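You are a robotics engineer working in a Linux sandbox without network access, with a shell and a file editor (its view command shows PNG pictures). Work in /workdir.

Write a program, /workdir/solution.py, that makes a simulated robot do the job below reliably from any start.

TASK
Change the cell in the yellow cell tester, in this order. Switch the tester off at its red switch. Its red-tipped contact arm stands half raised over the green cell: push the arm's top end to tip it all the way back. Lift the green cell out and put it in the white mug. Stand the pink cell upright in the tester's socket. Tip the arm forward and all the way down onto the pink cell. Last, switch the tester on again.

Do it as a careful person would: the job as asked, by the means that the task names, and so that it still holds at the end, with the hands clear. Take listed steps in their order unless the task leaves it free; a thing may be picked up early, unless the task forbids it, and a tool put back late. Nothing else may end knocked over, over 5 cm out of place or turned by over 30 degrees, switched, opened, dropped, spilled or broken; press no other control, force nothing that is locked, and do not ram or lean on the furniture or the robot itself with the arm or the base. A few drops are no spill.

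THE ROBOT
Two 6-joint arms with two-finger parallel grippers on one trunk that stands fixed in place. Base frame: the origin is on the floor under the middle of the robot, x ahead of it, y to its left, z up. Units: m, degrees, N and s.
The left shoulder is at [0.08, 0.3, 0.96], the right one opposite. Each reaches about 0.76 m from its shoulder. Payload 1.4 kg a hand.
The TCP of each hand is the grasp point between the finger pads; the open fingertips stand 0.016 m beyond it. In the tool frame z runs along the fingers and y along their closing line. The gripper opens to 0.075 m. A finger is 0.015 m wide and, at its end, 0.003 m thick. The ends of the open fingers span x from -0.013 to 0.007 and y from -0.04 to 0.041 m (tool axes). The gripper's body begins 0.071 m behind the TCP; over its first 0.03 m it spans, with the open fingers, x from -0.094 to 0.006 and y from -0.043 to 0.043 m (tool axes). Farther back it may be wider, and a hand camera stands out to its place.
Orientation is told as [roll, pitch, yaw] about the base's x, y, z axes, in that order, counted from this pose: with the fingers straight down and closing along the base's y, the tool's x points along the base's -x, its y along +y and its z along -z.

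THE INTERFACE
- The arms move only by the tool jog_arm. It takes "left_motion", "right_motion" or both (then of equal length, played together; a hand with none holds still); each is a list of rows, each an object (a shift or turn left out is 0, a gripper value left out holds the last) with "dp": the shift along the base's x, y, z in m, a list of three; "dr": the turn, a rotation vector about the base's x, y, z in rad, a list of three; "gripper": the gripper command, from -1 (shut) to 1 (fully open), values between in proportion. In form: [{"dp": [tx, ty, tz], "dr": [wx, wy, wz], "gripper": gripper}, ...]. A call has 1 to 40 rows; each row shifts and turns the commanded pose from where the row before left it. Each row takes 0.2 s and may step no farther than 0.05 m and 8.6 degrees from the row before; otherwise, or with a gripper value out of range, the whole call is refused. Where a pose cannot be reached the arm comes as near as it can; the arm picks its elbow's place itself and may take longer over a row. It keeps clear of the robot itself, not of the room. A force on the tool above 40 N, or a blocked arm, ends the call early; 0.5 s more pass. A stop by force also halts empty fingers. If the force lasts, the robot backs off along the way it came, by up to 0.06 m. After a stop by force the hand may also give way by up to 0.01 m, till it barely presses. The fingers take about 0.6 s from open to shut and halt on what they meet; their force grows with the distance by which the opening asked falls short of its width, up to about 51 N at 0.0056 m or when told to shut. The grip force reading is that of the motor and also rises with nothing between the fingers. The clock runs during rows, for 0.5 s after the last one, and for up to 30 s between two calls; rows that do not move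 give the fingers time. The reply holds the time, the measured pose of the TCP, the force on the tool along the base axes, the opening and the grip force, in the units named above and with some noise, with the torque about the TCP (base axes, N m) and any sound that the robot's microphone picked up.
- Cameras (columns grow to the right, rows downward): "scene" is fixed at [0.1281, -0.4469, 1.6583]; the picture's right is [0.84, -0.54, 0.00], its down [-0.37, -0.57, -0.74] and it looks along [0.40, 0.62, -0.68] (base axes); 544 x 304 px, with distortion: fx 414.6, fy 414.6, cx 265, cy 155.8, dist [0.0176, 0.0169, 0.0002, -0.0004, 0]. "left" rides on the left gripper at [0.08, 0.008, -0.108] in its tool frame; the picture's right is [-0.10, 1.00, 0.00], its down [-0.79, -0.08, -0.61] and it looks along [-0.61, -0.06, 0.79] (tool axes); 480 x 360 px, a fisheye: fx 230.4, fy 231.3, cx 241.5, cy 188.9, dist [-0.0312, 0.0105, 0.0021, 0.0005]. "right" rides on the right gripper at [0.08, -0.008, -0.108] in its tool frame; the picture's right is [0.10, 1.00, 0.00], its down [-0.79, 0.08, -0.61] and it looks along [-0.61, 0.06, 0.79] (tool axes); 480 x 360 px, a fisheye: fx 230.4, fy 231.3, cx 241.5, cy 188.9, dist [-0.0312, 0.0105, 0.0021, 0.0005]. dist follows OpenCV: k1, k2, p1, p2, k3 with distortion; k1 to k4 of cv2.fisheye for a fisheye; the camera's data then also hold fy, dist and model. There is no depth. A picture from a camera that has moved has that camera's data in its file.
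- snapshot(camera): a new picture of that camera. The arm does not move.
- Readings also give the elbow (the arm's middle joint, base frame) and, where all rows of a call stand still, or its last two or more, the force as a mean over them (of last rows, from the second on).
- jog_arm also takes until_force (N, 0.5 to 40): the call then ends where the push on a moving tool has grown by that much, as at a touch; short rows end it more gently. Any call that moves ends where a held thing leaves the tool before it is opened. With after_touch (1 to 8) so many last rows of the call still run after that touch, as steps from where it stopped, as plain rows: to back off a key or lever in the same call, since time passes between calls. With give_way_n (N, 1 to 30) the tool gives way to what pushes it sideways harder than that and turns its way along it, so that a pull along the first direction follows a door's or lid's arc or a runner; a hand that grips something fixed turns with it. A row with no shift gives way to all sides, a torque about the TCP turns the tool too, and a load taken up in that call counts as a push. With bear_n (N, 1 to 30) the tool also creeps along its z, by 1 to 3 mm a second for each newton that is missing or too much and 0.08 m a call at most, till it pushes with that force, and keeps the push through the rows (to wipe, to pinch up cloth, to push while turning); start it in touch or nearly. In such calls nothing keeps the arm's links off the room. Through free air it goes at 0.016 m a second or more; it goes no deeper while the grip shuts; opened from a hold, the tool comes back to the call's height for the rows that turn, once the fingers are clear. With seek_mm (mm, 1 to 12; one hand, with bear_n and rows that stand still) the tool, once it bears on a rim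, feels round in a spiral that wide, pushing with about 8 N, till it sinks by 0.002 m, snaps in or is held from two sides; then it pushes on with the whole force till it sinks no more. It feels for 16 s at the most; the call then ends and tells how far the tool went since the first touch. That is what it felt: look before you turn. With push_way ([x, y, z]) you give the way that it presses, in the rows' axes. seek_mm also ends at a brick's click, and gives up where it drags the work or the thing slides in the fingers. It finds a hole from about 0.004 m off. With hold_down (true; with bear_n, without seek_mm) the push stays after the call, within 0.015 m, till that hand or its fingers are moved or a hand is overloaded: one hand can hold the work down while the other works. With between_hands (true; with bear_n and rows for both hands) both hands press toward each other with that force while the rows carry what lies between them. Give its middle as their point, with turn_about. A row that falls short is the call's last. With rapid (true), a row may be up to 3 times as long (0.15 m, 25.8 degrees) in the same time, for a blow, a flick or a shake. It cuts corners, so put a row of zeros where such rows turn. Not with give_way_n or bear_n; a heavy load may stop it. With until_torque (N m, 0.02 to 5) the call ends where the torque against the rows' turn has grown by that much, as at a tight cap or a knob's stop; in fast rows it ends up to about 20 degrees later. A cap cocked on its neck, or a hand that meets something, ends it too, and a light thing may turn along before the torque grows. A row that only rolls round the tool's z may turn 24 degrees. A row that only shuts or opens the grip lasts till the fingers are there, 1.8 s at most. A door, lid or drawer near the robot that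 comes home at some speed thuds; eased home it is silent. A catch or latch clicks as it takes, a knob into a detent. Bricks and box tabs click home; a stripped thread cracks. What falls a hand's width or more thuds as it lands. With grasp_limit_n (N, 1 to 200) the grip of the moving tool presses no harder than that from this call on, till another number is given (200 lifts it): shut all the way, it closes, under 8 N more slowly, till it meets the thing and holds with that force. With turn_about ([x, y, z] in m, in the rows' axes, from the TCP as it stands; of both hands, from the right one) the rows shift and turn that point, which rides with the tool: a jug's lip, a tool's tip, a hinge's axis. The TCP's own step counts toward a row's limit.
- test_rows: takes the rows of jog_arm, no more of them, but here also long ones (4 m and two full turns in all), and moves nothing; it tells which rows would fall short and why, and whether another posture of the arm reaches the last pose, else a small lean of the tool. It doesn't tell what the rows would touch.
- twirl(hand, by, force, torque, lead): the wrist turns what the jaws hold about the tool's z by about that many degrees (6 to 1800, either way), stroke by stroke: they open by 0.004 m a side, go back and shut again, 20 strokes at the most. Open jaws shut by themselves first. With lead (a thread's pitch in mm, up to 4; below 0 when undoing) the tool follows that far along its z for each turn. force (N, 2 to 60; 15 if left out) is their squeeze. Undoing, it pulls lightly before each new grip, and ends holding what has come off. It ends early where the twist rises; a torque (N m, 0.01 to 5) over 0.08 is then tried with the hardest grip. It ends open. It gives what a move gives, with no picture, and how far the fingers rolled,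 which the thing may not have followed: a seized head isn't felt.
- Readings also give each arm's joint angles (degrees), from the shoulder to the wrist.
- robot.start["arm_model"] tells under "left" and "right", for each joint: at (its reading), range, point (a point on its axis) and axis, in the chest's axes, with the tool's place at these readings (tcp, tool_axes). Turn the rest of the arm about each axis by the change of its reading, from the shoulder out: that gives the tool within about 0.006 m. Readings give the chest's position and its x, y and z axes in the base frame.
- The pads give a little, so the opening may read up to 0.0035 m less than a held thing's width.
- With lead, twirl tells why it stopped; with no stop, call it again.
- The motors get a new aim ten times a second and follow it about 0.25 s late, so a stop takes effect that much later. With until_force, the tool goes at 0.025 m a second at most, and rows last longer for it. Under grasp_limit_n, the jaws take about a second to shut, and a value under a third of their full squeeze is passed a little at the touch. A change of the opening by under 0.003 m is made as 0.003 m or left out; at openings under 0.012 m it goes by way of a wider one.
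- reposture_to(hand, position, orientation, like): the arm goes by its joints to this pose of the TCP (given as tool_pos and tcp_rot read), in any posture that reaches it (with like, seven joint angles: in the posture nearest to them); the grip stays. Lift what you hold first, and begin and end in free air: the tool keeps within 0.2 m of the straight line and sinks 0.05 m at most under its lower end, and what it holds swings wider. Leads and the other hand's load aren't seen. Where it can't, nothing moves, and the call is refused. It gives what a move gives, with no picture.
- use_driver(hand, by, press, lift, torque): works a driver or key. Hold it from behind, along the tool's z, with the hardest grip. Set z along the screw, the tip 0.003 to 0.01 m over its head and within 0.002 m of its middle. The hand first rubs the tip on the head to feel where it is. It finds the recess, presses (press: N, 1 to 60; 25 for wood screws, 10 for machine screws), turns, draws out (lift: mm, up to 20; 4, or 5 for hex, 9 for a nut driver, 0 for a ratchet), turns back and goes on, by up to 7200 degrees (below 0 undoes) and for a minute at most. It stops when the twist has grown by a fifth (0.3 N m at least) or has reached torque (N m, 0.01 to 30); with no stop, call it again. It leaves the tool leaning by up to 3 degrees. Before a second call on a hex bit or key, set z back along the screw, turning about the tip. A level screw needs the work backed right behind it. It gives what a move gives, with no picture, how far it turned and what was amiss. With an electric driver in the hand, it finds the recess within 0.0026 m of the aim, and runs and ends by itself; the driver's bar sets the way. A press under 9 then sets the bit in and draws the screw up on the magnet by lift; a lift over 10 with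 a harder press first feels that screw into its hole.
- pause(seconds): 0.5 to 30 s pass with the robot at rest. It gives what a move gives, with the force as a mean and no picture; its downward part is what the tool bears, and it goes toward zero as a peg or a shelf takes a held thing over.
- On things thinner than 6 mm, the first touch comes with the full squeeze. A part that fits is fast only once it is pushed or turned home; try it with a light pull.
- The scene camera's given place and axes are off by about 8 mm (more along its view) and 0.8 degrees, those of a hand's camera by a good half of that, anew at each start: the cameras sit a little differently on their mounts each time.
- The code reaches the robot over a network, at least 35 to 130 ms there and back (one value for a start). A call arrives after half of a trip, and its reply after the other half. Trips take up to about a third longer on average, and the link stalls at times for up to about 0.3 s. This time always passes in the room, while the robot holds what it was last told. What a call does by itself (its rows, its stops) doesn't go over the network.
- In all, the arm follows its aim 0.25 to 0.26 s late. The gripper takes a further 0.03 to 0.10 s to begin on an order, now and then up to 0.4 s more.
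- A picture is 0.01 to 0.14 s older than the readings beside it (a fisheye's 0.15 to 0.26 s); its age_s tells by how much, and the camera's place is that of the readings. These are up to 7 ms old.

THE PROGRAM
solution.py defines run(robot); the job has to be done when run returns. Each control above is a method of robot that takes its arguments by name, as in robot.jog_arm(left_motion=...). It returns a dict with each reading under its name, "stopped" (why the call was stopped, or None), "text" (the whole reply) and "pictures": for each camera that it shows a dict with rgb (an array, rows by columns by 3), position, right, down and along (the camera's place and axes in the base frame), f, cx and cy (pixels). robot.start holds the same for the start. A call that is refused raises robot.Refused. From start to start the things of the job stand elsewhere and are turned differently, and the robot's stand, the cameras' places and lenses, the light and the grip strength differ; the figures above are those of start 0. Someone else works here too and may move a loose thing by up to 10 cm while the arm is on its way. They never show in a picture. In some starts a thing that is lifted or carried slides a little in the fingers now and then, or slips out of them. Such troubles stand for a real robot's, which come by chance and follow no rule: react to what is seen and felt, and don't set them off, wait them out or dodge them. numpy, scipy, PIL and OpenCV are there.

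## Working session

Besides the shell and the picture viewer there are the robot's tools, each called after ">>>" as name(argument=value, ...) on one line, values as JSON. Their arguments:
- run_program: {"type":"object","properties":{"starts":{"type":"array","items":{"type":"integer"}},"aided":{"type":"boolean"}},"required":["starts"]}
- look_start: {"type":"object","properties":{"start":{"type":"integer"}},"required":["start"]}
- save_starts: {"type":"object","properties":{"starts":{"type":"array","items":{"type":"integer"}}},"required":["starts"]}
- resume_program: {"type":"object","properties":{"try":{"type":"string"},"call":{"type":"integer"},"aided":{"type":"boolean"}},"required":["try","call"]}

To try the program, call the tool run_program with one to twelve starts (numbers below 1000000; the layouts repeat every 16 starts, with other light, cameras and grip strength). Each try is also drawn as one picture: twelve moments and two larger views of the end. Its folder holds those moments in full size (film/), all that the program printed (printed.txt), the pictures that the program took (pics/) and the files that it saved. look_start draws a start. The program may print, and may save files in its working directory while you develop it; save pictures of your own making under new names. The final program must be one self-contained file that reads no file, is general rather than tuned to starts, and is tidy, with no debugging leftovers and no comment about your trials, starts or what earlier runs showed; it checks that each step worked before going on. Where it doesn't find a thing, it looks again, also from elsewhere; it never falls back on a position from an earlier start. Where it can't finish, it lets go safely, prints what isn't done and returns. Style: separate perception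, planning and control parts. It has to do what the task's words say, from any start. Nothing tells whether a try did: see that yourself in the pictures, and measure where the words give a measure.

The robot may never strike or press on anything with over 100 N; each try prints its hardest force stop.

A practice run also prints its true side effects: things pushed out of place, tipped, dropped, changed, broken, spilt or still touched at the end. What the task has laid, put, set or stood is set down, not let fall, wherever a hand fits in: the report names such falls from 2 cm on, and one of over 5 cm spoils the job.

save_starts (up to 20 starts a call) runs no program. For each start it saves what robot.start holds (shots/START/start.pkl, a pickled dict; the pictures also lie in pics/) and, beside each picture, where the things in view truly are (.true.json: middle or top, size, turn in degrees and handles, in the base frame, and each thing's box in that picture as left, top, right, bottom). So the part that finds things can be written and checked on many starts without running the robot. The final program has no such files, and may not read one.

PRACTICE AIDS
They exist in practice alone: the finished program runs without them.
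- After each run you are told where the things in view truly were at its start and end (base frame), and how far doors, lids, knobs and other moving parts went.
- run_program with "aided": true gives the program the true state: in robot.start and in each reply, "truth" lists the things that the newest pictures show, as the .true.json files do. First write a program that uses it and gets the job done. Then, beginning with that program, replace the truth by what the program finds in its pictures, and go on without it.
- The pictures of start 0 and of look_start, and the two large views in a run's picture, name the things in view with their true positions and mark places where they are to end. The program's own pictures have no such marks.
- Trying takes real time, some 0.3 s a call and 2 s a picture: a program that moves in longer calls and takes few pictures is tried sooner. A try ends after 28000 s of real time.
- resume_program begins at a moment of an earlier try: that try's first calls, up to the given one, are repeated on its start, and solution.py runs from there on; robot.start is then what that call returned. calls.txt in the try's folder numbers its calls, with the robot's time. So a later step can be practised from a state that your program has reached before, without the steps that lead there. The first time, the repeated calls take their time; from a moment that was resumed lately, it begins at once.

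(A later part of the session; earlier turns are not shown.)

```bash
cd /workdir && cat src/b_perception.py
```

```text
# ---------------------------------------------------------------------------------- perception

GAMMA = 1.8  # outlines are located in roughly linear light, where blur does not shift them
ANY_EDGE = np.zeros(3)
EDGE_TINT = {  # RGB weights under which a thing is brighter than what surrounds it
    "yellow": np.array([0.5, 0.5, -1]), "black": -np.ones(3) / 3, "mug": X,
    "red": X - Y, "pink": X - Y, "green": Y - X, "blue": 0.3 * Z - Y}
HUES = {  # hue, its tolerance, least saturation
    "yellow": (44, 14, 0.58), "red": (4, 14, 0.55), "pink": (337, 18, 0.3),
    "green": (150, 24, 0.45), "blue": (228, 16, 0.62), "cyan": (180, 25, 0.15)}

Part = namedtuple("Part", "points tint convex", defaults=(None, True))
Part.__doc__ = "A solid in a picture. Without a tint it only hides what lies behind it."
Fit = namedtuple("Fit", "values agreeing share")


def worth(fit):
    return fit.agreeing * fit.share ** 2


class View:
    """A picture of a hand's fisheye camera, and the place that it is believed to be taken from."""

    def __init__(self, picture):
        rgb = picture["rgb"].astype(np.float32)
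        self.light = 255 * (rgb / 255) ** GAMMA
        self.focal = np.array([picture["f"], picture["fy"]])
        self.centre = np.array([picture["cx"], picture["cy"]])
        self.lens = np.r_[picture["dist"][::-1], 1]
        self.pose = frame(picture["position"],
                          squared_up(np.c_[picture["right"], picture["down"], picture["along"]]))
        height, width = rgb.shape[:2]
        rows, columns = np.mgrid[:height, :width]
        self.hidden = np.ones((height, width), np.uint8)
        off_axis = np.hypot(columns - self.centre[0], rows - self.centre[1]) / self.focal[0]
        self.hidden[3:-3, 3:-3] = off_axis[3:-3, 3:-3] > 1.0
        gripper_grey = rgb[-50:-10, width // 2 - 50:width // 2 + 50].mean((0, 1)) + 2
        balanced = rgb * (gripper_grey.mean() / gripper_grey) / 255
        self.hsv = cv2.cvtColor(cv2.GaussianBlur(balanced, (0, 0), 0.7), cv2.COLOR_RGB2HSV)

    def local(self, points):
        return (points - self.pose[:3, 3]) @ self.pose[:3, :3]

    def project(self, points):
        p = self.local(points)
        radius = np.hypot(p[..., 0], p[..., 1]) + 1e-12
        angle = np.arctan2(radius, p[..., 2])
        scale = angle * np.polyval(self.lens, angle ** 2) / radius
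        return p[..., :2] * scale[..., None] * self.focal + self.centre

    def ray(self, pixels):
        flat = (np.asarray(pixels, float) - self.centre) / self.focal
        angle = bent = np.linalg.norm(flat, axis=-1, keepdims=True)
        for _ in range(5):
            angle = bent / np.polyval(self.lens, angle ** 2)
        return np.concatenate([unit(flat) * np.sin(angle), np.cos(angle)], -1) @ self.pose[:3, :3].T

    def likeness(self, colour):
        """How much each pixel looks like a colour, from 0 to 1."""
        hue, saturation, value = np.moveaxis(self.hsv, -1, 0)
        if colour == "mug":
            return np.clip((0.32 - saturation) / 0.08, 0, 1) * np.clip((value - 0.25) / 0.08, 0, 1)
        middle, tolerance, least = HUES[colour]
        off = np.abs((hue - middle + 180) % 360 - 180)
        return (np.clip((tolerance - off) / 6 + 0.5, 0, 1) * np.clip((value - 0.08) / 0.06, 0, 1)
                * np.clip((saturation - least) / 0.12 + 0.5, 0, 1))

    def outline(self, part):
        """The corners of a part's outline (as indices), and the pixels along each of its sides."""
        p = self.local(part.points)
        axis = unit(p.mean(0))
        across = unit(np.cross(axis, [0.01, 1, 0.02]))
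        flat = np.c_[p @ across, p @ np.cross(axis, across)] / np.maximum(p @ axis, 1e-3)[:, None]
        flat = flat.astype(np.float32)
        if part.convex:
            corners = cv2.convexHull(flat, returnPoints=False).ravel()
        else:
            corners = np.arange(len(p))[::1 if cv2.contourArea(flat, True) > 0 else -1]
        start, end = part.points[corners], part.points[np.roll(corners, -1)]
        along = np.linspace(0, 1, 9)[:, None]
        return corners, self.project(start[:, None] + along * (end - start)[:, None])

    def cover(self, part, mask, margin=2):
        """Paint a part into a mask."""
        if (self.local(part.points)[:, 2] > 0).any():
            polygon = np.round(self.outline(part)[1].reshape(-1, 2)).astype(np.int32)
            cv2.fillPoly(mask, [polygon], 1)
            if margin:
                cv2.polylines(mask, [polygon], True, 1, 2 * margin)
        return mask

    def behind(self, parts):
        """The same view, in which these parts hide what they cover."""
        view = copy.copy(self)
        view.hidden = self.hidden.copy()
        for part in parts:
            view.cover(part, view.hidden)
        return view


def look_up(image, pixels):
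    index = np.clip(np.round(pixels).astype(int), 0, np.array(image.shape[1::-1]) - 1)
    return image[index[..., 1], index[..., 0]]


class Edges:
    """Points on the visible outlines of parts (listed front to back), each matched with an edge."""

    def __init__(self, view, parts, reach, spacing=3.5):
        self.view = view
        hidden, samples, first = view.hidden.copy(), [np.zeros((0, 6))], 0
        for part in parts:
            if part.tint is not None:
                samples.append(self._sample(part, hidden, spacing) + [first, first, 0, 0, 0, 0])
            view.cover(part, hidden)
            first += len(part.points)
        samples = np.vstack(samples)
        self.start, self.end = samples[:, :2].T.astype(int)
        self.along, tints = samples[:, 2:3], samples[:, 3:]
        pixels = self._pixels(parts)
        tangent = unit(self._pixels(parts, 0.01) - pixels)
        self.normal = np.c_[tangent[:, 1], -tangent[:, 0]]
        offset, self.weight = self._search(pixels, tangent, tints, reach)
        self.found = pixels + offset[:, None] * self.normal
        points = np.vstack([part.points for part in parts])[self.start]
        self.leeway = np.maximum(1, 0.0005 * view.focal[0] / np.linalg.norm(view.local(points), axis=1))

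    def _sample(self, part, hidden, spacing):
        corners, sides = self.view.outline(part)
        steps = np.diff(sides, axis=1)
        length = np.r_[0, np.cumsum(np.linalg.norm(steps, axis=2))]
        place = np.interp(np.arange(spacing / 2, length[-1], spacing), length,
                          np.arange(len(length)) / steps.shape[1])
        side = np.minimum(place.astype(int), len(corners) - 1)
        start, end, along = corners[side], np.roll(corners, -1)[side], (place - side)[:, None]
        pixels = self.view.project(part.points[start] * (1 - along) + part.points[end] * along)
        keep = look_up(hidden, pixels) == 0
        sharp = (unit(steps[:, 0]) * np.roll(unit(steps[:, -1]), 1, 0)).sum(1) < 0.8
        if part.convex and sharp.any():
            keep &= np.linalg.norm(pixels[:, None] - sides[sharp, 0], axis=2).min(1) > 2
        return np.c_[start, end, along, np.tile(part.tint, (len(side), 1))][keep]

    def _pixels(self, parts, ahead=0.0):
        points, along = np.vstack([part.points for part in parts]), self.along + ahead
        return self.view.project(points[self.start] * (1 - along) + points[self.end] * along)

    def _search(self, pixels, tangent, tints, reach):
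        if not len(pixels):
            return np.zeros(0), np.zeros(0)
        offsets = np.arange(-reach - 1.5, reach + 1.6, 0.5)
        line = pixels[:, None] + offsets[:, None] * self.normal[:, None]
        profile = np.mean([cv2.remap(self.view.light, (line + s * tangent[:, None]).astype("f4"),
                                     None, cv2.INTER_LINEAR) for s in (-1.3, 0, 1.3)], axis=0)
        drop = (profile[:, :-4] + profile[:, 1:-3] - profile[:, 3:-1] - profile[:, 4:]) / 3
        drop = np.where(tints.any(1)[:, None], np.einsum("nsc,nc->ns", drop, tints),
                        np.linalg.norm(drop, axis=2) / np.sqrt(3))
        before, here, after, offsets = drop[:, :-2], drop[:, 1:-1], drop[:, 2:], offsets[3:-3]
        merit = (here >= before) * (here > after) * here * np.exp(-0.8 * (offsets / reach) ** 2)
        best = np.arange(len(pixels)), merit.argmax(1)
        bend = np.minimum(before[best] - 2 * here[best] + after[best], -1e-6)
        grain = 0.25 * np.sqrt(profile.mean((1, 2)) + 4)
        weight = np.clip(here[best] / grain - 1, 0, 2) / 2 * (merit[best] > 0)
        offset = offsets[best[1]] + 0.25 * (before[best] - after[best]) / bend
        return np.where(weight > 0, offset, 0), weight

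    def misfit(self, parts):
        return ((self._pixels(parts) - self.found) * self.normal).sum(1)


def fit_outlines(views, shape, spread, reaches=(6, 4, 3, 2, 2), start=None):
    """The values (about 0, within spread) for which shape(values) best matches the views' edges."""
    stiffness = np.asarray(spread, float) ** -2
    values = np.zeros(len(spread)) if start is None else np.array(start, float)
    for reach in reaches:
        edges = [Edges(view, shape(values), reach) for view in views]
        weight = np.concatenate([e.weight for e in edges])
        misfit, *probed = [np.concatenate([e.misfit(parts) for e in edges]) for parts in
                           map(shape, np.vstack([values, values + 1e-5 * np.eye(len(values))]))]
        slope = (np.array(probed) - misfit) / 1e-5
        step = np.zeros(len(values))
        for scale in (reach / 2, reach / 3, reach / 4, reach / 4):
            pull = slope * weight / (1 + ((misfit + step @ slope) / scale) ** 2) ** 2
            step = -np.linalg.solve(pull @ slope.T + np.diag(stiffness),
                                    pull @ misfit + stiffness * values)
        values = values + step
    leeway = np.concatenate([e.leeway for e in edges])
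    agreeing = int(((weight > 0) & (np.abs(misfit + step @ slope) < leeway)).sum())
    return Fit(values, agreeing, agreeing / max(len(weight), 1))


def moved(parts, pose):
    return [part._replace(points=carry(pose, part.points)) for part in parts]


def hand_parts(tool, opening):
    """The solids of a hand, for hiding what lies behind them."""
    fingers = [Part(f, None, False) for f in both_fingers(FINGER_OUTLINE, opening)]
    return moved(fingers + [Part(PALM)], tool)


def tester_parts(bench, contact):
    yellow, black = EDGE_TINT["yellow"], EDGE_TINT["black"]
    seated = [Part(drum(CELL_RADIUS, (SOCKET_TOP, SOCKET_FLOOR + CELL_LENGTH)), EDGE_TINT[colour])
              for colour, foot in bench.things.items() if is_seated(foot)]
    return [Part(LEVER.at(bench.lever)), Part(LABEL, -yellow), Part(DISPLAY, -yellow),
            Part(WEDGE, yellow), Part(CONTACT.at(contact), EDGE_TINT["red"]), *seated,
            Part(COLLAR, black), Part(POST, black), Part(CASE, yellow)]


def is_seated(foot):
    return np.abs(foot[:3, 3] - SOCKET_FLOOR * Z).max() < 0.004 and foot[2, 2] > 0.98


def fit_mount(views, told):
    """The camera's true place on its hand, from the outlines of the open fingers."""
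    fingers = [Part(f, ANY_EDGE, False) for f in both_fingers(FINGER_OUTLINE, WIDE_OPEN)]
    for view in views:
        view.pose = told
        view.cover(Part(PALM), view.hidden, margin=24)

    def shape(twist):
        return moved(fingers, told @ inverse(nudged(told, twist)))

    starts = box((-0.005, 0, 0.005), (-0.005, 0, 0.005), [0])
    fits = [fit_outlines(views, shape, [0.003] * 3 + [0.004] * 3, start=np.r_[s, 0, 0, 0])
            for s in starts]
    best = max(fits, key=lambda fit: fit.agreeing)
    return nudged(told, best.values), best.share > 0.6


def fit_hand(view, tool, bench, spread=(0.004, 0.02), reaches=(7, 5, 3, 2, 2)):
    """The true pose of a hand that is believed to be at tool, from its view of the tester."""
    def shape(values):
        return moved(tester_parts(bench, bench.contact + values[6]),
                     tool @ inverse(nudged(tool, values[:6])))

    fit = fit_outlines([view], shape, np.r_[np.repeat(spread, 3), 2.0], reaches)
    return fit._replace(values=nudged(tool, fit.values[:6]))


def track_tester(view, tool, bench):
    """As fit_hand, but with ever wider tries till one fits well. None if none does."""
    best, believed = fit_hand(view, tool, bench), view.pose
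    for x, y in itertools.product((0, 0.009, -0.009, 0.018, -0.018), (0, 0.009, -0.009)):
        if best.share > 0.8:
            break
        guess = tool @ frame((x, y, 0))
        view.pose = guess @ inverse(tool) @ believed
        best = max(best, fit_hand(view, guess, bench, (0.008, 0.025), (14, 10, 7, 5, 3, 2, 2)), key=worth)
    view.pose = believed
    return best if best.share > 0.65 and worth(best) > 30 else None


def search_tester(view, tool, bench):
    """As fit_hand, but wherever the tester stands in the view. None if it is not there."""
    yellow = ((view.likeness("yellow") > 0.5) & (view.hidden == 0)).astype(np.uint8)
    yellow = cv2.morphologyEx(yellow, cv2.MORPH_CLOSE, np.ones((5, 5), np.uint8))
    contours = cv2.findContours(yellow, cv2.RETR_EXTERNAL, cv2.CHAIN_APPROX_SIMPLE)[0]
    believed, mount, best = view.pose, inverse(tool) @ view.pose, Fit(None, 0, 0)
    middle = np.vstack([WEDGE, CASE]).mean(0)
    for contour in sorted(contours, key=cv2.contourArea, reverse=True)[:3]:
        blob = cv2.fillConvexPoly(np.zeros_like(yellow), cv2.convexHull(contour), 1) > view.hidden
        if blob.sum() < 400:
            break
        for heading in (0, -8, 8, -18, 18, -30, 30):
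            view.pose = frame(rotation=turn(Z * np.radians(heading))) @ believed
            sight = view.ray(np.argwhere(blob).mean(0)[::-1])
            view.pose[:3, 3] = middle - 0.3 * sight
            for _ in range(4):
                model = view.cover(Part(np.vstack([WEDGE, CASE])), np.zeros_like(yellow), 0)
                seen = np.argwhere(model > view.hidden)
                if len(seen):
                    line = middle - view.pose[:3, 3]
                    swing = turn_onto(view.ray(seen.mean(0)[::-1]), sight)
                    view.pose[:3, 3] = middle - swing @ line * np.sqrt(len(seen) / blob.sum())
            fit = fit_hand(view, view.pose @ inverse(mount), bench, (0.03, 0.08),
                           (10, 8, 6, 5, 4, 3, 2, 2))
            best = max(best, fit, key=worth)
            if best.share > 0.8:
                break
        if best.share > 0.8:
            break
    view.pose = believed
    return best if best.agreeing >= 60 and best.share >= 0.55 else None


def colour_share(view, likeness, points):
    """The mean likeness at the visible ones of each row of points, and the share that is visible."""
    pixels = view.project(points)
    visible = look_up(view.hidden, pixels) == 0
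    return ((look_up(likeness, pixels) * visible).sum(-1) / np.maximum(visible.sum(-1), 1),
            visible.mean(-1))


def search_upright(view, colour, radius, height, spots, in_sight):
    """Of the spots, the one where an upright cylinder stands out most by its colour, and how much."""
    likeness = view.likeness(colour)
    side = unit(np.cross(spots - view.pose[:3, 3], Z))[:, None]
    ahead = np.cross(Z, side)
    gap = 0.004 + 0.1 * radius

    def score(pattern):
        points = spots[:, None] + pattern[:, :1] * side + pattern[:, 1:2] * ahead + pattern[:, 2:] * Z
        return colour_share(view, likeness, points)

    levels = np.linspace(0.05, 0.9, 6) * height
    inside, visible = score(np.vstack([box(np.array([-0.6, 0, 0.6]) * radius, [0], levels),
                                       [(0, -radius, 0.08 * height)]]))
    outside, _ = score(np.vstack([box((-radius - gap, radius + gap), [0], levels),
                                  box((-radius / 2, 0, radius / 2), [radius], [height + gap]),
                                  box((-radius / 2, 0, radius / 2), [-radius], [-gap])]))
    merit = (inside - outside) * np.minimum(visible / in_sight, 1)
    return spots[merit.argmax()], merit.max()


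def fit_solid(views, colour, placed, spread, hiding=(), start=None, reaches=(7, 5, 3)):
    """Fit the solid placed(values): first to the edges of its colour, then closely to any edge."""
    rough = fit_outlines(views, lambda v: [*hiding, Part(placed(v), EDGE_TINT[colour])], spread,
                         reaches, start)
    fine = fit_outlines(views, lambda v: [*hiding, Part(placed(v), ANY_EDGE)], spread, (1.5, 1.5),
                        rough.values)
    return Fit(fine.values, (rough.agreeing + fine.agreeing) // 2, (rough.share + fine.share) / 2)


def find_upright(view, colour, near=None):
    """The fit of the pose in which the mug or a cell stands on the bench, or None."""
    solid, pitch = (MUG, 0.008) if colour == "mug" else (CELL_WRAP, 0.004)

    def fit_at(spot):
        in_front = np.linalg.norm(view.pose[:2, 3]) < np.linalg.norm(view.pose[:2, 3] - spot[:2])
        fit = fit_solid([view], colour, lambda shift: solid + spot + shift, (0.008, 0.008, 0.002),
                        [Part(np.vstack([WEDGE, CASE]))] * int(in_front))
        return fit._replace(values=frame(spot + fit.values))

    if near is None:
        spots = box(np.arange(-0.25, 0.15, pitch), np.arange(-0.4, 0.5, pitch), [0])
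    else:
        near = near[:3, 3] * [1, 1, 0]
        spots = near + box(*[np.arange(-0.024, 0.025, pitch / 2)] * 2, [0])
    spot, merit = search_upright(view, colour, solid[:, 0].max(), solid[:, 2].max(), spots,
                                 0.7 if near is None else 0.3)
    if merit < (0.5 if near is None else 0.25):
        return None
    fit = max(map(fit_at, [spot] if near is None else [spot, near]), key=worth)
    return fit if fit.share > 0.65 and fit.agreeing > 12 else None


def fit_held(views, colour, tool, load, hiding=()):
    """The pose in the tool frame of a cell's foot, which was at load but may have slid; or None."""
    def foot(values):
        return frame(values[:3], turn(np.r_[values[3:], 0])) @ load

    best = Fit(None, 0, 0)
    for swing, slide in itertools.product((0, 0.2, -0.2, 0.4, -0.4), (0, 0.006, -0.006, 0.012, -0.012)):
        start = np.r_[-slide * load[:3, 2], 0, swing]
        fit = fit_solid(views, colour, lambda v: carry(tool @ foot(v), CELL_WRAP),
                        (0.006, 0.0015, 0.006, 0.03, 0.15), hiding, start)
        best = max(best, fit, key=worth)
        if best.share > 0.88:
            break
    return foot(best.values) if best.share > 0.65 and best.agreeing > 20 else None


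def socket_holds(view, colour):
    """Whether a cell of that colour stands in the socket; None if the place is hidden."""
    points = box((-0.003, 0.003), (-0.003, 0.003), np.linspace(0.08, 0.105, 6))
    share, visible = colour_share(view, view.likeness(colour), points)
    return bool(share > 0.4) if visible > 0.3 else None


def mug_holds(view, mug, colour):
    """Whether a view from above shows a cell of that colour inside the mug."""
    mouth = Part(carry(mug, drum(MUG_RADIUS - MUG_WALL, [MUG_HEIGHT])))
    inside = view.cover(mouth, np.zeros_like(view.hidden), 0) > view.hidden
    return view.likeness(colour)[inside].sum() > 0.008 * inside.sum() > 0


def find_thing(views, name):
    """The pose of a loose thing's foot, wherever the views show it; or None."""
    if name in ("green", "pink") and any(socket_holds(view, name) for view in views):
        return SEATED
    fits = [fit for fit in (find_upright(view, name) for view in views) if fit]
    return max(fits, key=worth).values if fits else None


def find_angle(views, part, angles):
    """The angle at which a red hinged part stands, or None."""
    radii = np.linspace(0.3, 0.95, 9) * part.shape[:, 0].min()
    points = np.array([carry(part.pose(a), box(radii, (-0.003, 0.003), [0])) for a in angles])
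    shares, visible = np.array([colour_share(v, v.likeness("red"), points) for v in views]).swapaxes(0, 1)
    merit = (shares * visible).sum(0) / np.maximum(visible.sum(0), 0.6)
    if merit.max() < 0.55:
        return None
    rough = np.median(angles[merit > merit.max() - 0.03])
    fit = fit_outlines(views, lambda v: [Part(part.at(rough + v[0]), EDGE_TINT["red"])], [6.0],
                       (4, 3, 2, 2))
    return rough + fit.values[0] if fit.agreeing > 8 else None


def display_is_lit(view):
    """Whether the tester's display shows figures; None if it is hidden."""
    points = carry(PANEL, MM * box(np.linspace(26, 40, 12), np.linspace(-50, 4, 40), [0.5]))
    bright = (view.likeness("cyan") * (view.hsv[..., 2] > 0.4)).astype(np.float32)
    share, visible = colour_share(view, bright, points)
    return share > 0.08 if visible > 0.6 else None
```

```bash
cd /workdir && cat src/c_planning.py src/d_control.py
```

```text
# ------------------------------------------------------------------------------------ planning

ELBOW, STRETCHED = 2, np.radians(27)
LEVERAGE = np.array([0.55, 0.55, 0.4, 0.25, 0.25, 0.25])  # metres of travel for a radian of a joint
ROOMY = 0.018


class Linkage:
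    """An arm's joints. Its true tool pose in the work frame is base @ reading @ wrist."""

    def __init__(self, start, side):
        model = start["arm_model"][side]
        chest = frame(start["chest position"], np.transpose(start["chest axes"]))
        self.used = np.linalg.norm(model["axis"], axis=1) > 0.5
        self.rest = np.radians(model["at"])[self.used]
        self.low, self.high = np.radians(model["range"])[self.used].T
        self.points = carry(chest, model["point"])[self.used]
        self.axes = unit(np.array(model["axis"])[self.used] @ chest[:3, :3].T)
        self.rest_tool = chest @ frame(model["tcp"], squared_up(np.transpose(model["tool_axes"])))
        self.base, self.wrist = np.eye(4), np.eye(4)

    def forward(self, joints, point=np.zeros(3)):
        """The tool's pose, and how a point of the tool shifts and turns with each joint."""
        pose, points, axes = self.base, [], []
        for on_axis, axis, angle in zip(self.points, self.axes, joints - self.rest):
            points.append(carry(pose, on_axis))
            axes.append(pose[:3, :3] @ axis)
            rotation = turn(axis * angle)
            pose = pose @ frame(on_axis - rotation @ on_axis, rotation)
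        tool = pose @ self.rest_tool @ self.wrist
        return tool, np.c_[np.cross(axes, carry(tool, point) - points), axes].T

    def tool(self, joints):
        return self.forward(joints)[0]

    def reading(self, joints):
        return inverse(self.base) @ self.tool(joints) @ inverse(self.wrist)

    def solve(self, goal, joints):
        """The joints that give a tool pose, starting from the given ones; None if out of reach."""
        weight = np.repeat([1, 0.2], 3)
        for _ in range(30):
            tool, jacobian = self.forward(joints)
            gap, jacobian = pose_gap(goal, tool) * weight, jacobian * weight[:, None]
            if np.linalg.norm(gap) < 2e-5:
                return joints
            step = np.linalg.solve(jacobian.T @ jacobian + 2e-5 * np.eye(6), jacobian.T @ gap)
            joints = np.clip(joints + step / max(1, np.abs(step).max() / 0.35), self.low, self.high)
        return None

    def slack(self, goal):
        """How many degrees the joints stay from their ends at a pose; below 0 if out of reach."""
        joints = self.solve(goal, self.rest)
        if joints is None:
            return -1.0
        return np.degrees(min(*(joints - self.low), *(self.high - joints), joints[ELBOW] - STRETCHED))

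    def calibrate(self, joints, tool):
        """Take note that these joints truly give this tool pose."""
        believed = self.tool(joints)
        self.base = shifted(self.base, tool[:3, 3] - believed[:3, 3])
        self.wrist = frame(rotation=squared_up(self.wrist[:3, :3] @ believed[:3, :3].T @ tool[:3, :3]))

    def heading_to(self, point):
        x, y, _ = point - carry(self.base, self.points[0])
        return np.degrees(np.arctan2(y, x))


def spaced(low, high, pitch):
    return np.linspace(low, high, int((high - low) / pitch) + 2)


def finger_cloud(opening):
    z, far, thick = FINGER_SECTIONS.T
    finger = np.vstack([
        box(spaced(np.interp(level, z, far), FINGER_NEAR, 0.004 + 0.12 * (z[-1] - level)),
            (0, np.interp(level, z, thick)), [level])
        for level in z[-1] - np.linspace(0, 1, 19) ** 1.4 * np.ptp(z)])
    return np.vstack(both_fingers(finger, opening))


def hand_cloud(opening, mount, load=None):
    """Points all over a hand and the cell that it holds, in the tool frame."""
    (x0, y0, z0), (x1, y1, z1) = PALM.min(0), PALM.max(0)
    camera = mount[:3, 3] - 0.009 * mount[:3, 2]
    solids = [finger_cloud(opening), box(spaced(x0, x1, 0.015), spaced(y0, y1, 0.015), (z0, z1)),
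              drum(MOTOR_RADIUS, np.linspace(*MOTOR_SPAN, 6), 12) + MOTOR_AXIS,
              camera + CAMERA_RADIUS * unit(box(*[(-1, 0, 1)] * 3)),
              np.linspace(camera, [x1, 0, camera[2] - 0.012], 8)]
    if load is not None:
        solids.append(carry(load, drum(CELL_RADIUS, np.linspace(0, CELL_LENGTH, 8), 10)))
    return np.vstack(solids)


def faces(solid, swell=0.0):
    return np.unique(ConvexHull(solid).equations.round(5), axis=0) - [0, 0, 0, swell]


def distance(points, planes):
    """How far points are at least from a convex solid; below 0 inside it."""
    return (points @ planes[:, :3].T + planes[:, 3]).max(-1)


class Obstacles:
    """The bench and what stands on it, but for the things that the hand is meant to touch."""

    def __init__(self, bench, hands, but=()):
        solids = {"wedge": WEDGE, "case": CASE, "nut": SWITCH_NUT, "collar": COLLAR, "post": POST,
                  "lever": LEVER.at(bench.lever), "contact": CONTACT.at(bench.contact),
                  **{name: carry(foot, SOLIDS[name]) for name, foot in bench.things.items()}}
        self.solids = [faces(solid) for name, solid in solids.items() if name not in but]
        self.solids += [faces(hand, 0.025) for hand in hands] + [np.array([[0, 0, 1.0, 0]])]

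    def room(self, tool, cloud):
        points = carry(tool, cloud)
        return min(distance(points, planes).min() for planes in self.solids)


def plan_route(linkage, start, goal, cloud, obstacles):
    """Joint positions that lead round the obstacles from the joints start to the joints goal."""
    ends = [linkage.tool(joints) for joints in (start, goal)]
    end_room = [obstacles.room(tool, cloud) for tool in ends]

    def tightness(path):
        worst = 0.0
        for a, b in zip([start, *path], path):
            for joints in np.linspace(a, b, int(np.linalg.norm((b - a) * LEVERAGE) / 0.015) + 2):
                tool = linkage.tool(joints)
                wanted = min(ROOMY, *(room + 0.25 * np.linalg.norm(tool[:3, 3] - end[:3, 3]) - MM
                                      for room, end in zip(end_room, ends)))
                worst = max(worst, wanted - obstacles.room(tool, cloud))
        return worst

    def detours():
        yield [goal]
        for size, (up, back) in itertools.product((0.04, 0.08, 0.13), ((1, 0), (0.7, 0.7), (0.2, 1))):
            leave, arrive = (linkage.solve(shifted(tool, size * (up * Z - back * X)), joints)
                             for tool, joints in zip(ends, (start, goal)))
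            for vias in ([leave], [arrive], [leave, arrive]):
                if all(via is not None for via in vias):
                    yield vias + [goal]

    best, least = None, ROOMY / 2
    for path in detours():
        tight = tightness(path)
        if tight < least:
            best, least = path, tight
        if tight <= 0:
            break
    if best is None:
        raise Setback("there is no free way for the hand")
    return best


def rate(linkage, poses, cloud, obstacles, roomy=ROOMY):
    """How well a hand can take up poses: at best 2, and None if it cannot."""
    room = min(obstacles.room(tool, cloud) for tool in poses)
    slack = min(linkage.slack(tool) for tool in poses) if room > 0.002 else -1
    return min(room / roomy, 1) + min(slack / 12, 1) if slack > 1 else None


def best_of(options, rating):
    """Of (cost, option) pairs, the option whose rating exceeds its cost by most."""
    best, merit = None, -np.inf
    for cost, option in sorted(options, key=lambda pair: pair[0]):
        if 2 - cost <= merit:
            break
        value = rating(option)
        if value is not None and value - cost > merit:
            best, merit = option, value - cost
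    if best is None:
        raise Setback("no hand can get there")
    return best


def stances(heading, pitch, swing=30, cost=0.0, roll=0):
    """Tool axes round a preferred heading and pitch, each with a cost."""
    return [(cost + abs(h) / 80 + abs(p - pitch) / 50, aim(heading + h, p, roll))
            for h in range(-swing, swing + 1, 10) for p in range(20, 91, 5)]


def lookout(target, rotation, mount, reach, aside=0.0):
    """The tool pose whose camera has a target in the clear, short of the fingertips or aside."""
    sight = unit(np.array([-0.27, aside, 1]))
    return frame(target - rotation @ (mount[:3, 3] + reach * sight), rotation)


def touching(part, angle, radius, rotation, way):
    """The pose in which shut fingertips that come along way just meet a hinged part."""
    tool = frame(part.point(angle, radius) - rotation @ FINGERTIP, rotation)
    backs = np.arange(0.04, 0, -0.0005)
    points = carry(tool, finger_cloud(0)) - backs[:, None, None] * way
    meets = distance(points, faces(part.at(angle))).min(1) < 0
    return shifted(tool, -backs[meets.argmax() if meets.any() else -1] * way)


def stroke(part, start, end, radius, rotation, straight=False):
    """The poses in which shut fingertips run up to a hinged part and push it from start to end."""
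    angles = np.linspace(start, end, int(abs(end - start) / 15) + 2)
    ways = [np.sign(end - start) * part.rise(angles.mean() if straight else a) for a in angles]
    poses = [touching(part, a, radius, rotation, way) for a, way in zip(angles, ways)]
    return [shifted(poses[0], -0.009 * ways[0]), *poses], ways[-1]


def lowest_in_mug(mug, rotation, cloud, margin=0.0025):
    """The lowest pose, straight down from above, for a hand that brings a cell into the mug."""
    points, ahead = cloud @ rotation.T, unit(rotation[:3, 2] * [1, 1, 0])
    offsets = np.arange(-0.01, 0.025, 0.001)[:, None] * ahead
    radius = np.linalg.norm((points + offsets[:, None])[..., :2], axis=2)
    over_rim = np.abs(radius - MUG_RADIUS + MUG_WALL / 2) < MUG_WALL / 2 + margin
    bottom = np.where(over_rim, MUG_HEIGHT + margin / 2, MUG_FLOOR)
    heights = (bottom - points[:, 2]).max(1)
    middle = int(np.median(np.flatnonzero(heights < heights.min() + 0.0005)))
    return frame(mug[:3, 3] * [1, 1, 0] + offsets[middle] + heights[middle] * Z, rotation)

# ------------------------------------------------------------------------------------- control

FAST, SLOW, CREEP = 0.2, 0.08, 0.035  # m/s
FRICTION = np.radians([0.38, 0.8, 0.5, 0.45, 0.4, 0.4])  # how far a joint trails its aim, at first
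BACKLASH = np.radians([0.14, 0.02, 0.02, 0.02, 0.02, 0.02])  # how far it trails its motor
SLIP = np.radians([0.4, 0.15, 0.15, 0.15, 0.15, 0.15])  # how unsure a small step of a joint is
REVERSAL = np.radians(0.08)
STILL = {"dp": [0, 0, 0]}


def within(across, height, angle):
    """A tolerance for a pose, from millimetres and degrees."""
    return np.r_[MM * np.array([across, across, height]), np.radians([angle] * 3)]


class Arm:
    """Drives one soft arm: each joint is led by as much as it has been found to trail."""

    def __init__(self, robot, side):
        self.robot, self.side = robot, side
        self.linkage = Linkage(robot.start, side)
        self.mount = None
        self.holds, self.load = None, None  # a held cell's colour, and its foot in the tool frame
        self.lead = np.array([-FRICTION, FRICTION])
        self.joints = self.linkage.rest
        self.read(robot.start)
        self.aim, self.command = self.motors, self.linkage.reading(self.motors)

    @property
    def tool(self):
        return self.linkage.tool(self.joints)

    def cloud(self, opening=None):
        return hand_cloud(self.opening if opening is None else opening, self.mount, self.load)

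    def read(self, reply):
        def value(name):
            return np.array(reply[f"{self.side}_{name}"])

        rotation = Rotation.from_euler("xyz", value("tcp_rot"), degrees=True).as_matrix()
        tool = self.linkage.base @ frame(value("tool_pos"), rotation @ FINGERS_DOWN) @ self.linkage.wrist
        rough = np.radians(value("joint angles"))[self.linkage.used]
        fine = self.linkage.solve(tool, rough)
        self.motors = rough if fine is None else fine
        self.joints = np.clip(self.joints, self.motors - BACKLASH, self.motors + BACKLASH)
        self.opening = float(value("opening"))
        self.force = self.linkage.base[:3, :3] @ value("wrist_force")

    def jog(self, rows, **options):
        for first in range(0, len(rows), 40):
            reply = self.robot.jog_arm(**{f"{self.side}_motion": rows[first:first + 40]}, **options)
            self.read(reply)
            if reply["stopped"] or any("out of reach" in key for key in reply):
                self.aim, self.command = self.motors, self.linkage.reading(self.motors)
                raise Setback(f"the {self.side} arm was stopped ({reply['stopped'] or 'out of reach'})")

    def send(self, aims):
        rows = []
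        for self.aim in aims:
            pose = self.linkage.reading(self.aim)
            gap, self.command = pose_gap(pose, self.command), pose
            count = int(max(np.linalg.norm(gap[:3]) / 0.045, np.linalg.norm(gap[3:]) / 0.14)) + 1
            rows += [{"dp": (gap[:3] / count).tolist(), "dr": (gap[3:] / count).tolist()}] * count
        self.jog(rows + [STILL])

    def grip(self, opening, force=25):
        if abs(opening - self.opening) > 0.0015:
            self.jog([{"gripper": 2 * opening / WIDE_OPEN - 1}] + [STILL] * (1 if force > 8 else 6),
                     grasp_limit_n=force)

    def follow(self, path, speed, free=True):
        """Go through joint positions. Where the way is free, learn from where the joints end."""
        path = np.array([self.joints, *path])
        length = np.r_[0, np.cumsum(np.linalg.norm(np.diff(path, axis=0) * LEVERAGE, axis=1))]
        time = np.linspace(0, 1, int(1.5 * length[-1] / (0.2 * speed)) + 2)
        places = length[-1] * time ** 2 * (3 - 2 * time)
        steps = np.array([np.interp(places, length, joint) for joint in path.T]).T
        way, turning, aims = np.zeros(6), self.joints, []
        for before, after in zip(steps, steps[1:]):
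            way = np.clip(way + (after - before) / REVERSAL, -1, 1)
            turning = np.where((after - before) * (before - turning) < 0, before, turning)
            aims.append(after + ((1 - way) * self.lead[0] + (1 + way) * self.lead[1]) / 2)
        self.joints = turning  # a joint takes up its backlash from where it last turns back
        self.send(aims)
        if free:
            short = np.clip(path[-1] - self.joints, -0.02, 0.02)
            self.lead += 0.6 * short * np.clip([0.6 - 0.4 * way, 0.6 + 0.4 * way], 0, 1)

    def joints_for(self, goal, near=None):
        joints = self.linkage.solve(goal, self.joints if near is None else near)
        if joints is None:
            raise Setback(f"a pose is out of the {self.side} arm's reach")
        return joints

    def slide(self, poses, speed=SLOW, free=True):
        """Move the tool through poses along straight lines."""
        path, start = [self.joints], self.tool
        for goal in poses:
            gap = pose_gap(goal, start)
            for part in np.linspace(0, 1, int(np.linalg.norm(gap[:3]) / 0.012) + 2)[1:, None] * gap:
                pose = frame(start[:3, 3] + part[:3], turn(part[3:]) @ start[:3, :3])
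                path.append(self.joints_for(pose, path[-1]))
            start = goal
        self.follow(path[1:], speed, free)

    def settle(self, goal, tolerance, point=np.zeros(3)):
        """Bring a point of the tool within tolerance, each time by the joints that promise most."""
        lead = self.lead.copy()  # what small steps teach does not hold for long ones
        for _ in range(7):
            tool, jacobian = self.linkage.forward(self.joints, point)
            gap = pose_gap(goal @ frame(point), tool @ frame(point)) / tolerance
            if np.abs(gap).max() < 1:
                break
            options = []
            for chosen in list(itertools.product((0, 1), repeat=6))[1:]:
                effect = jacobian / tolerance[:, None] * chosen
                step = np.linalg.solve(effect.T @ effect + 100 * np.eye(6), effect.T @ gap)
                options.append((np.sum((gap - effect @ step) ** 2) + np.sum((effect * SLIP) ** 2), step))
            self.follow([self.joints + min(options, key=lambda option: option[0])[1]], CREEP)
        self.lead = lead

    def press(self, goal, way, most):
        """Push on along way till the tool is at the goal, stalls there or bears most newtons more."""
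        target, force, before = self.joints_for(goal), self.force, np.inf
        for _ in range(8):
            gap = pose_gap(goal, self.tool)[:3]
            short = gap @ way
            if short < 0.0015 or before - 0.0003 < short < 0.004 or (force - self.force) @ way > most:
                return
            before = short
            self.send([self.aim + (target - self.joints) * min(0.8, 0.005 / np.linalg.norm(gap))])

    def rise(self):
        """Get out from among things, upward as far as the arm reaches."""
        for shift in (0.07 * Z, 0.04 * Z - 0.02 * X, -0.03 * X):
            if self.linkage.slack(shifted(self.tool, shift)) > 0:
                return self.slide([shifted(self.tool, shift)], free=False)
```

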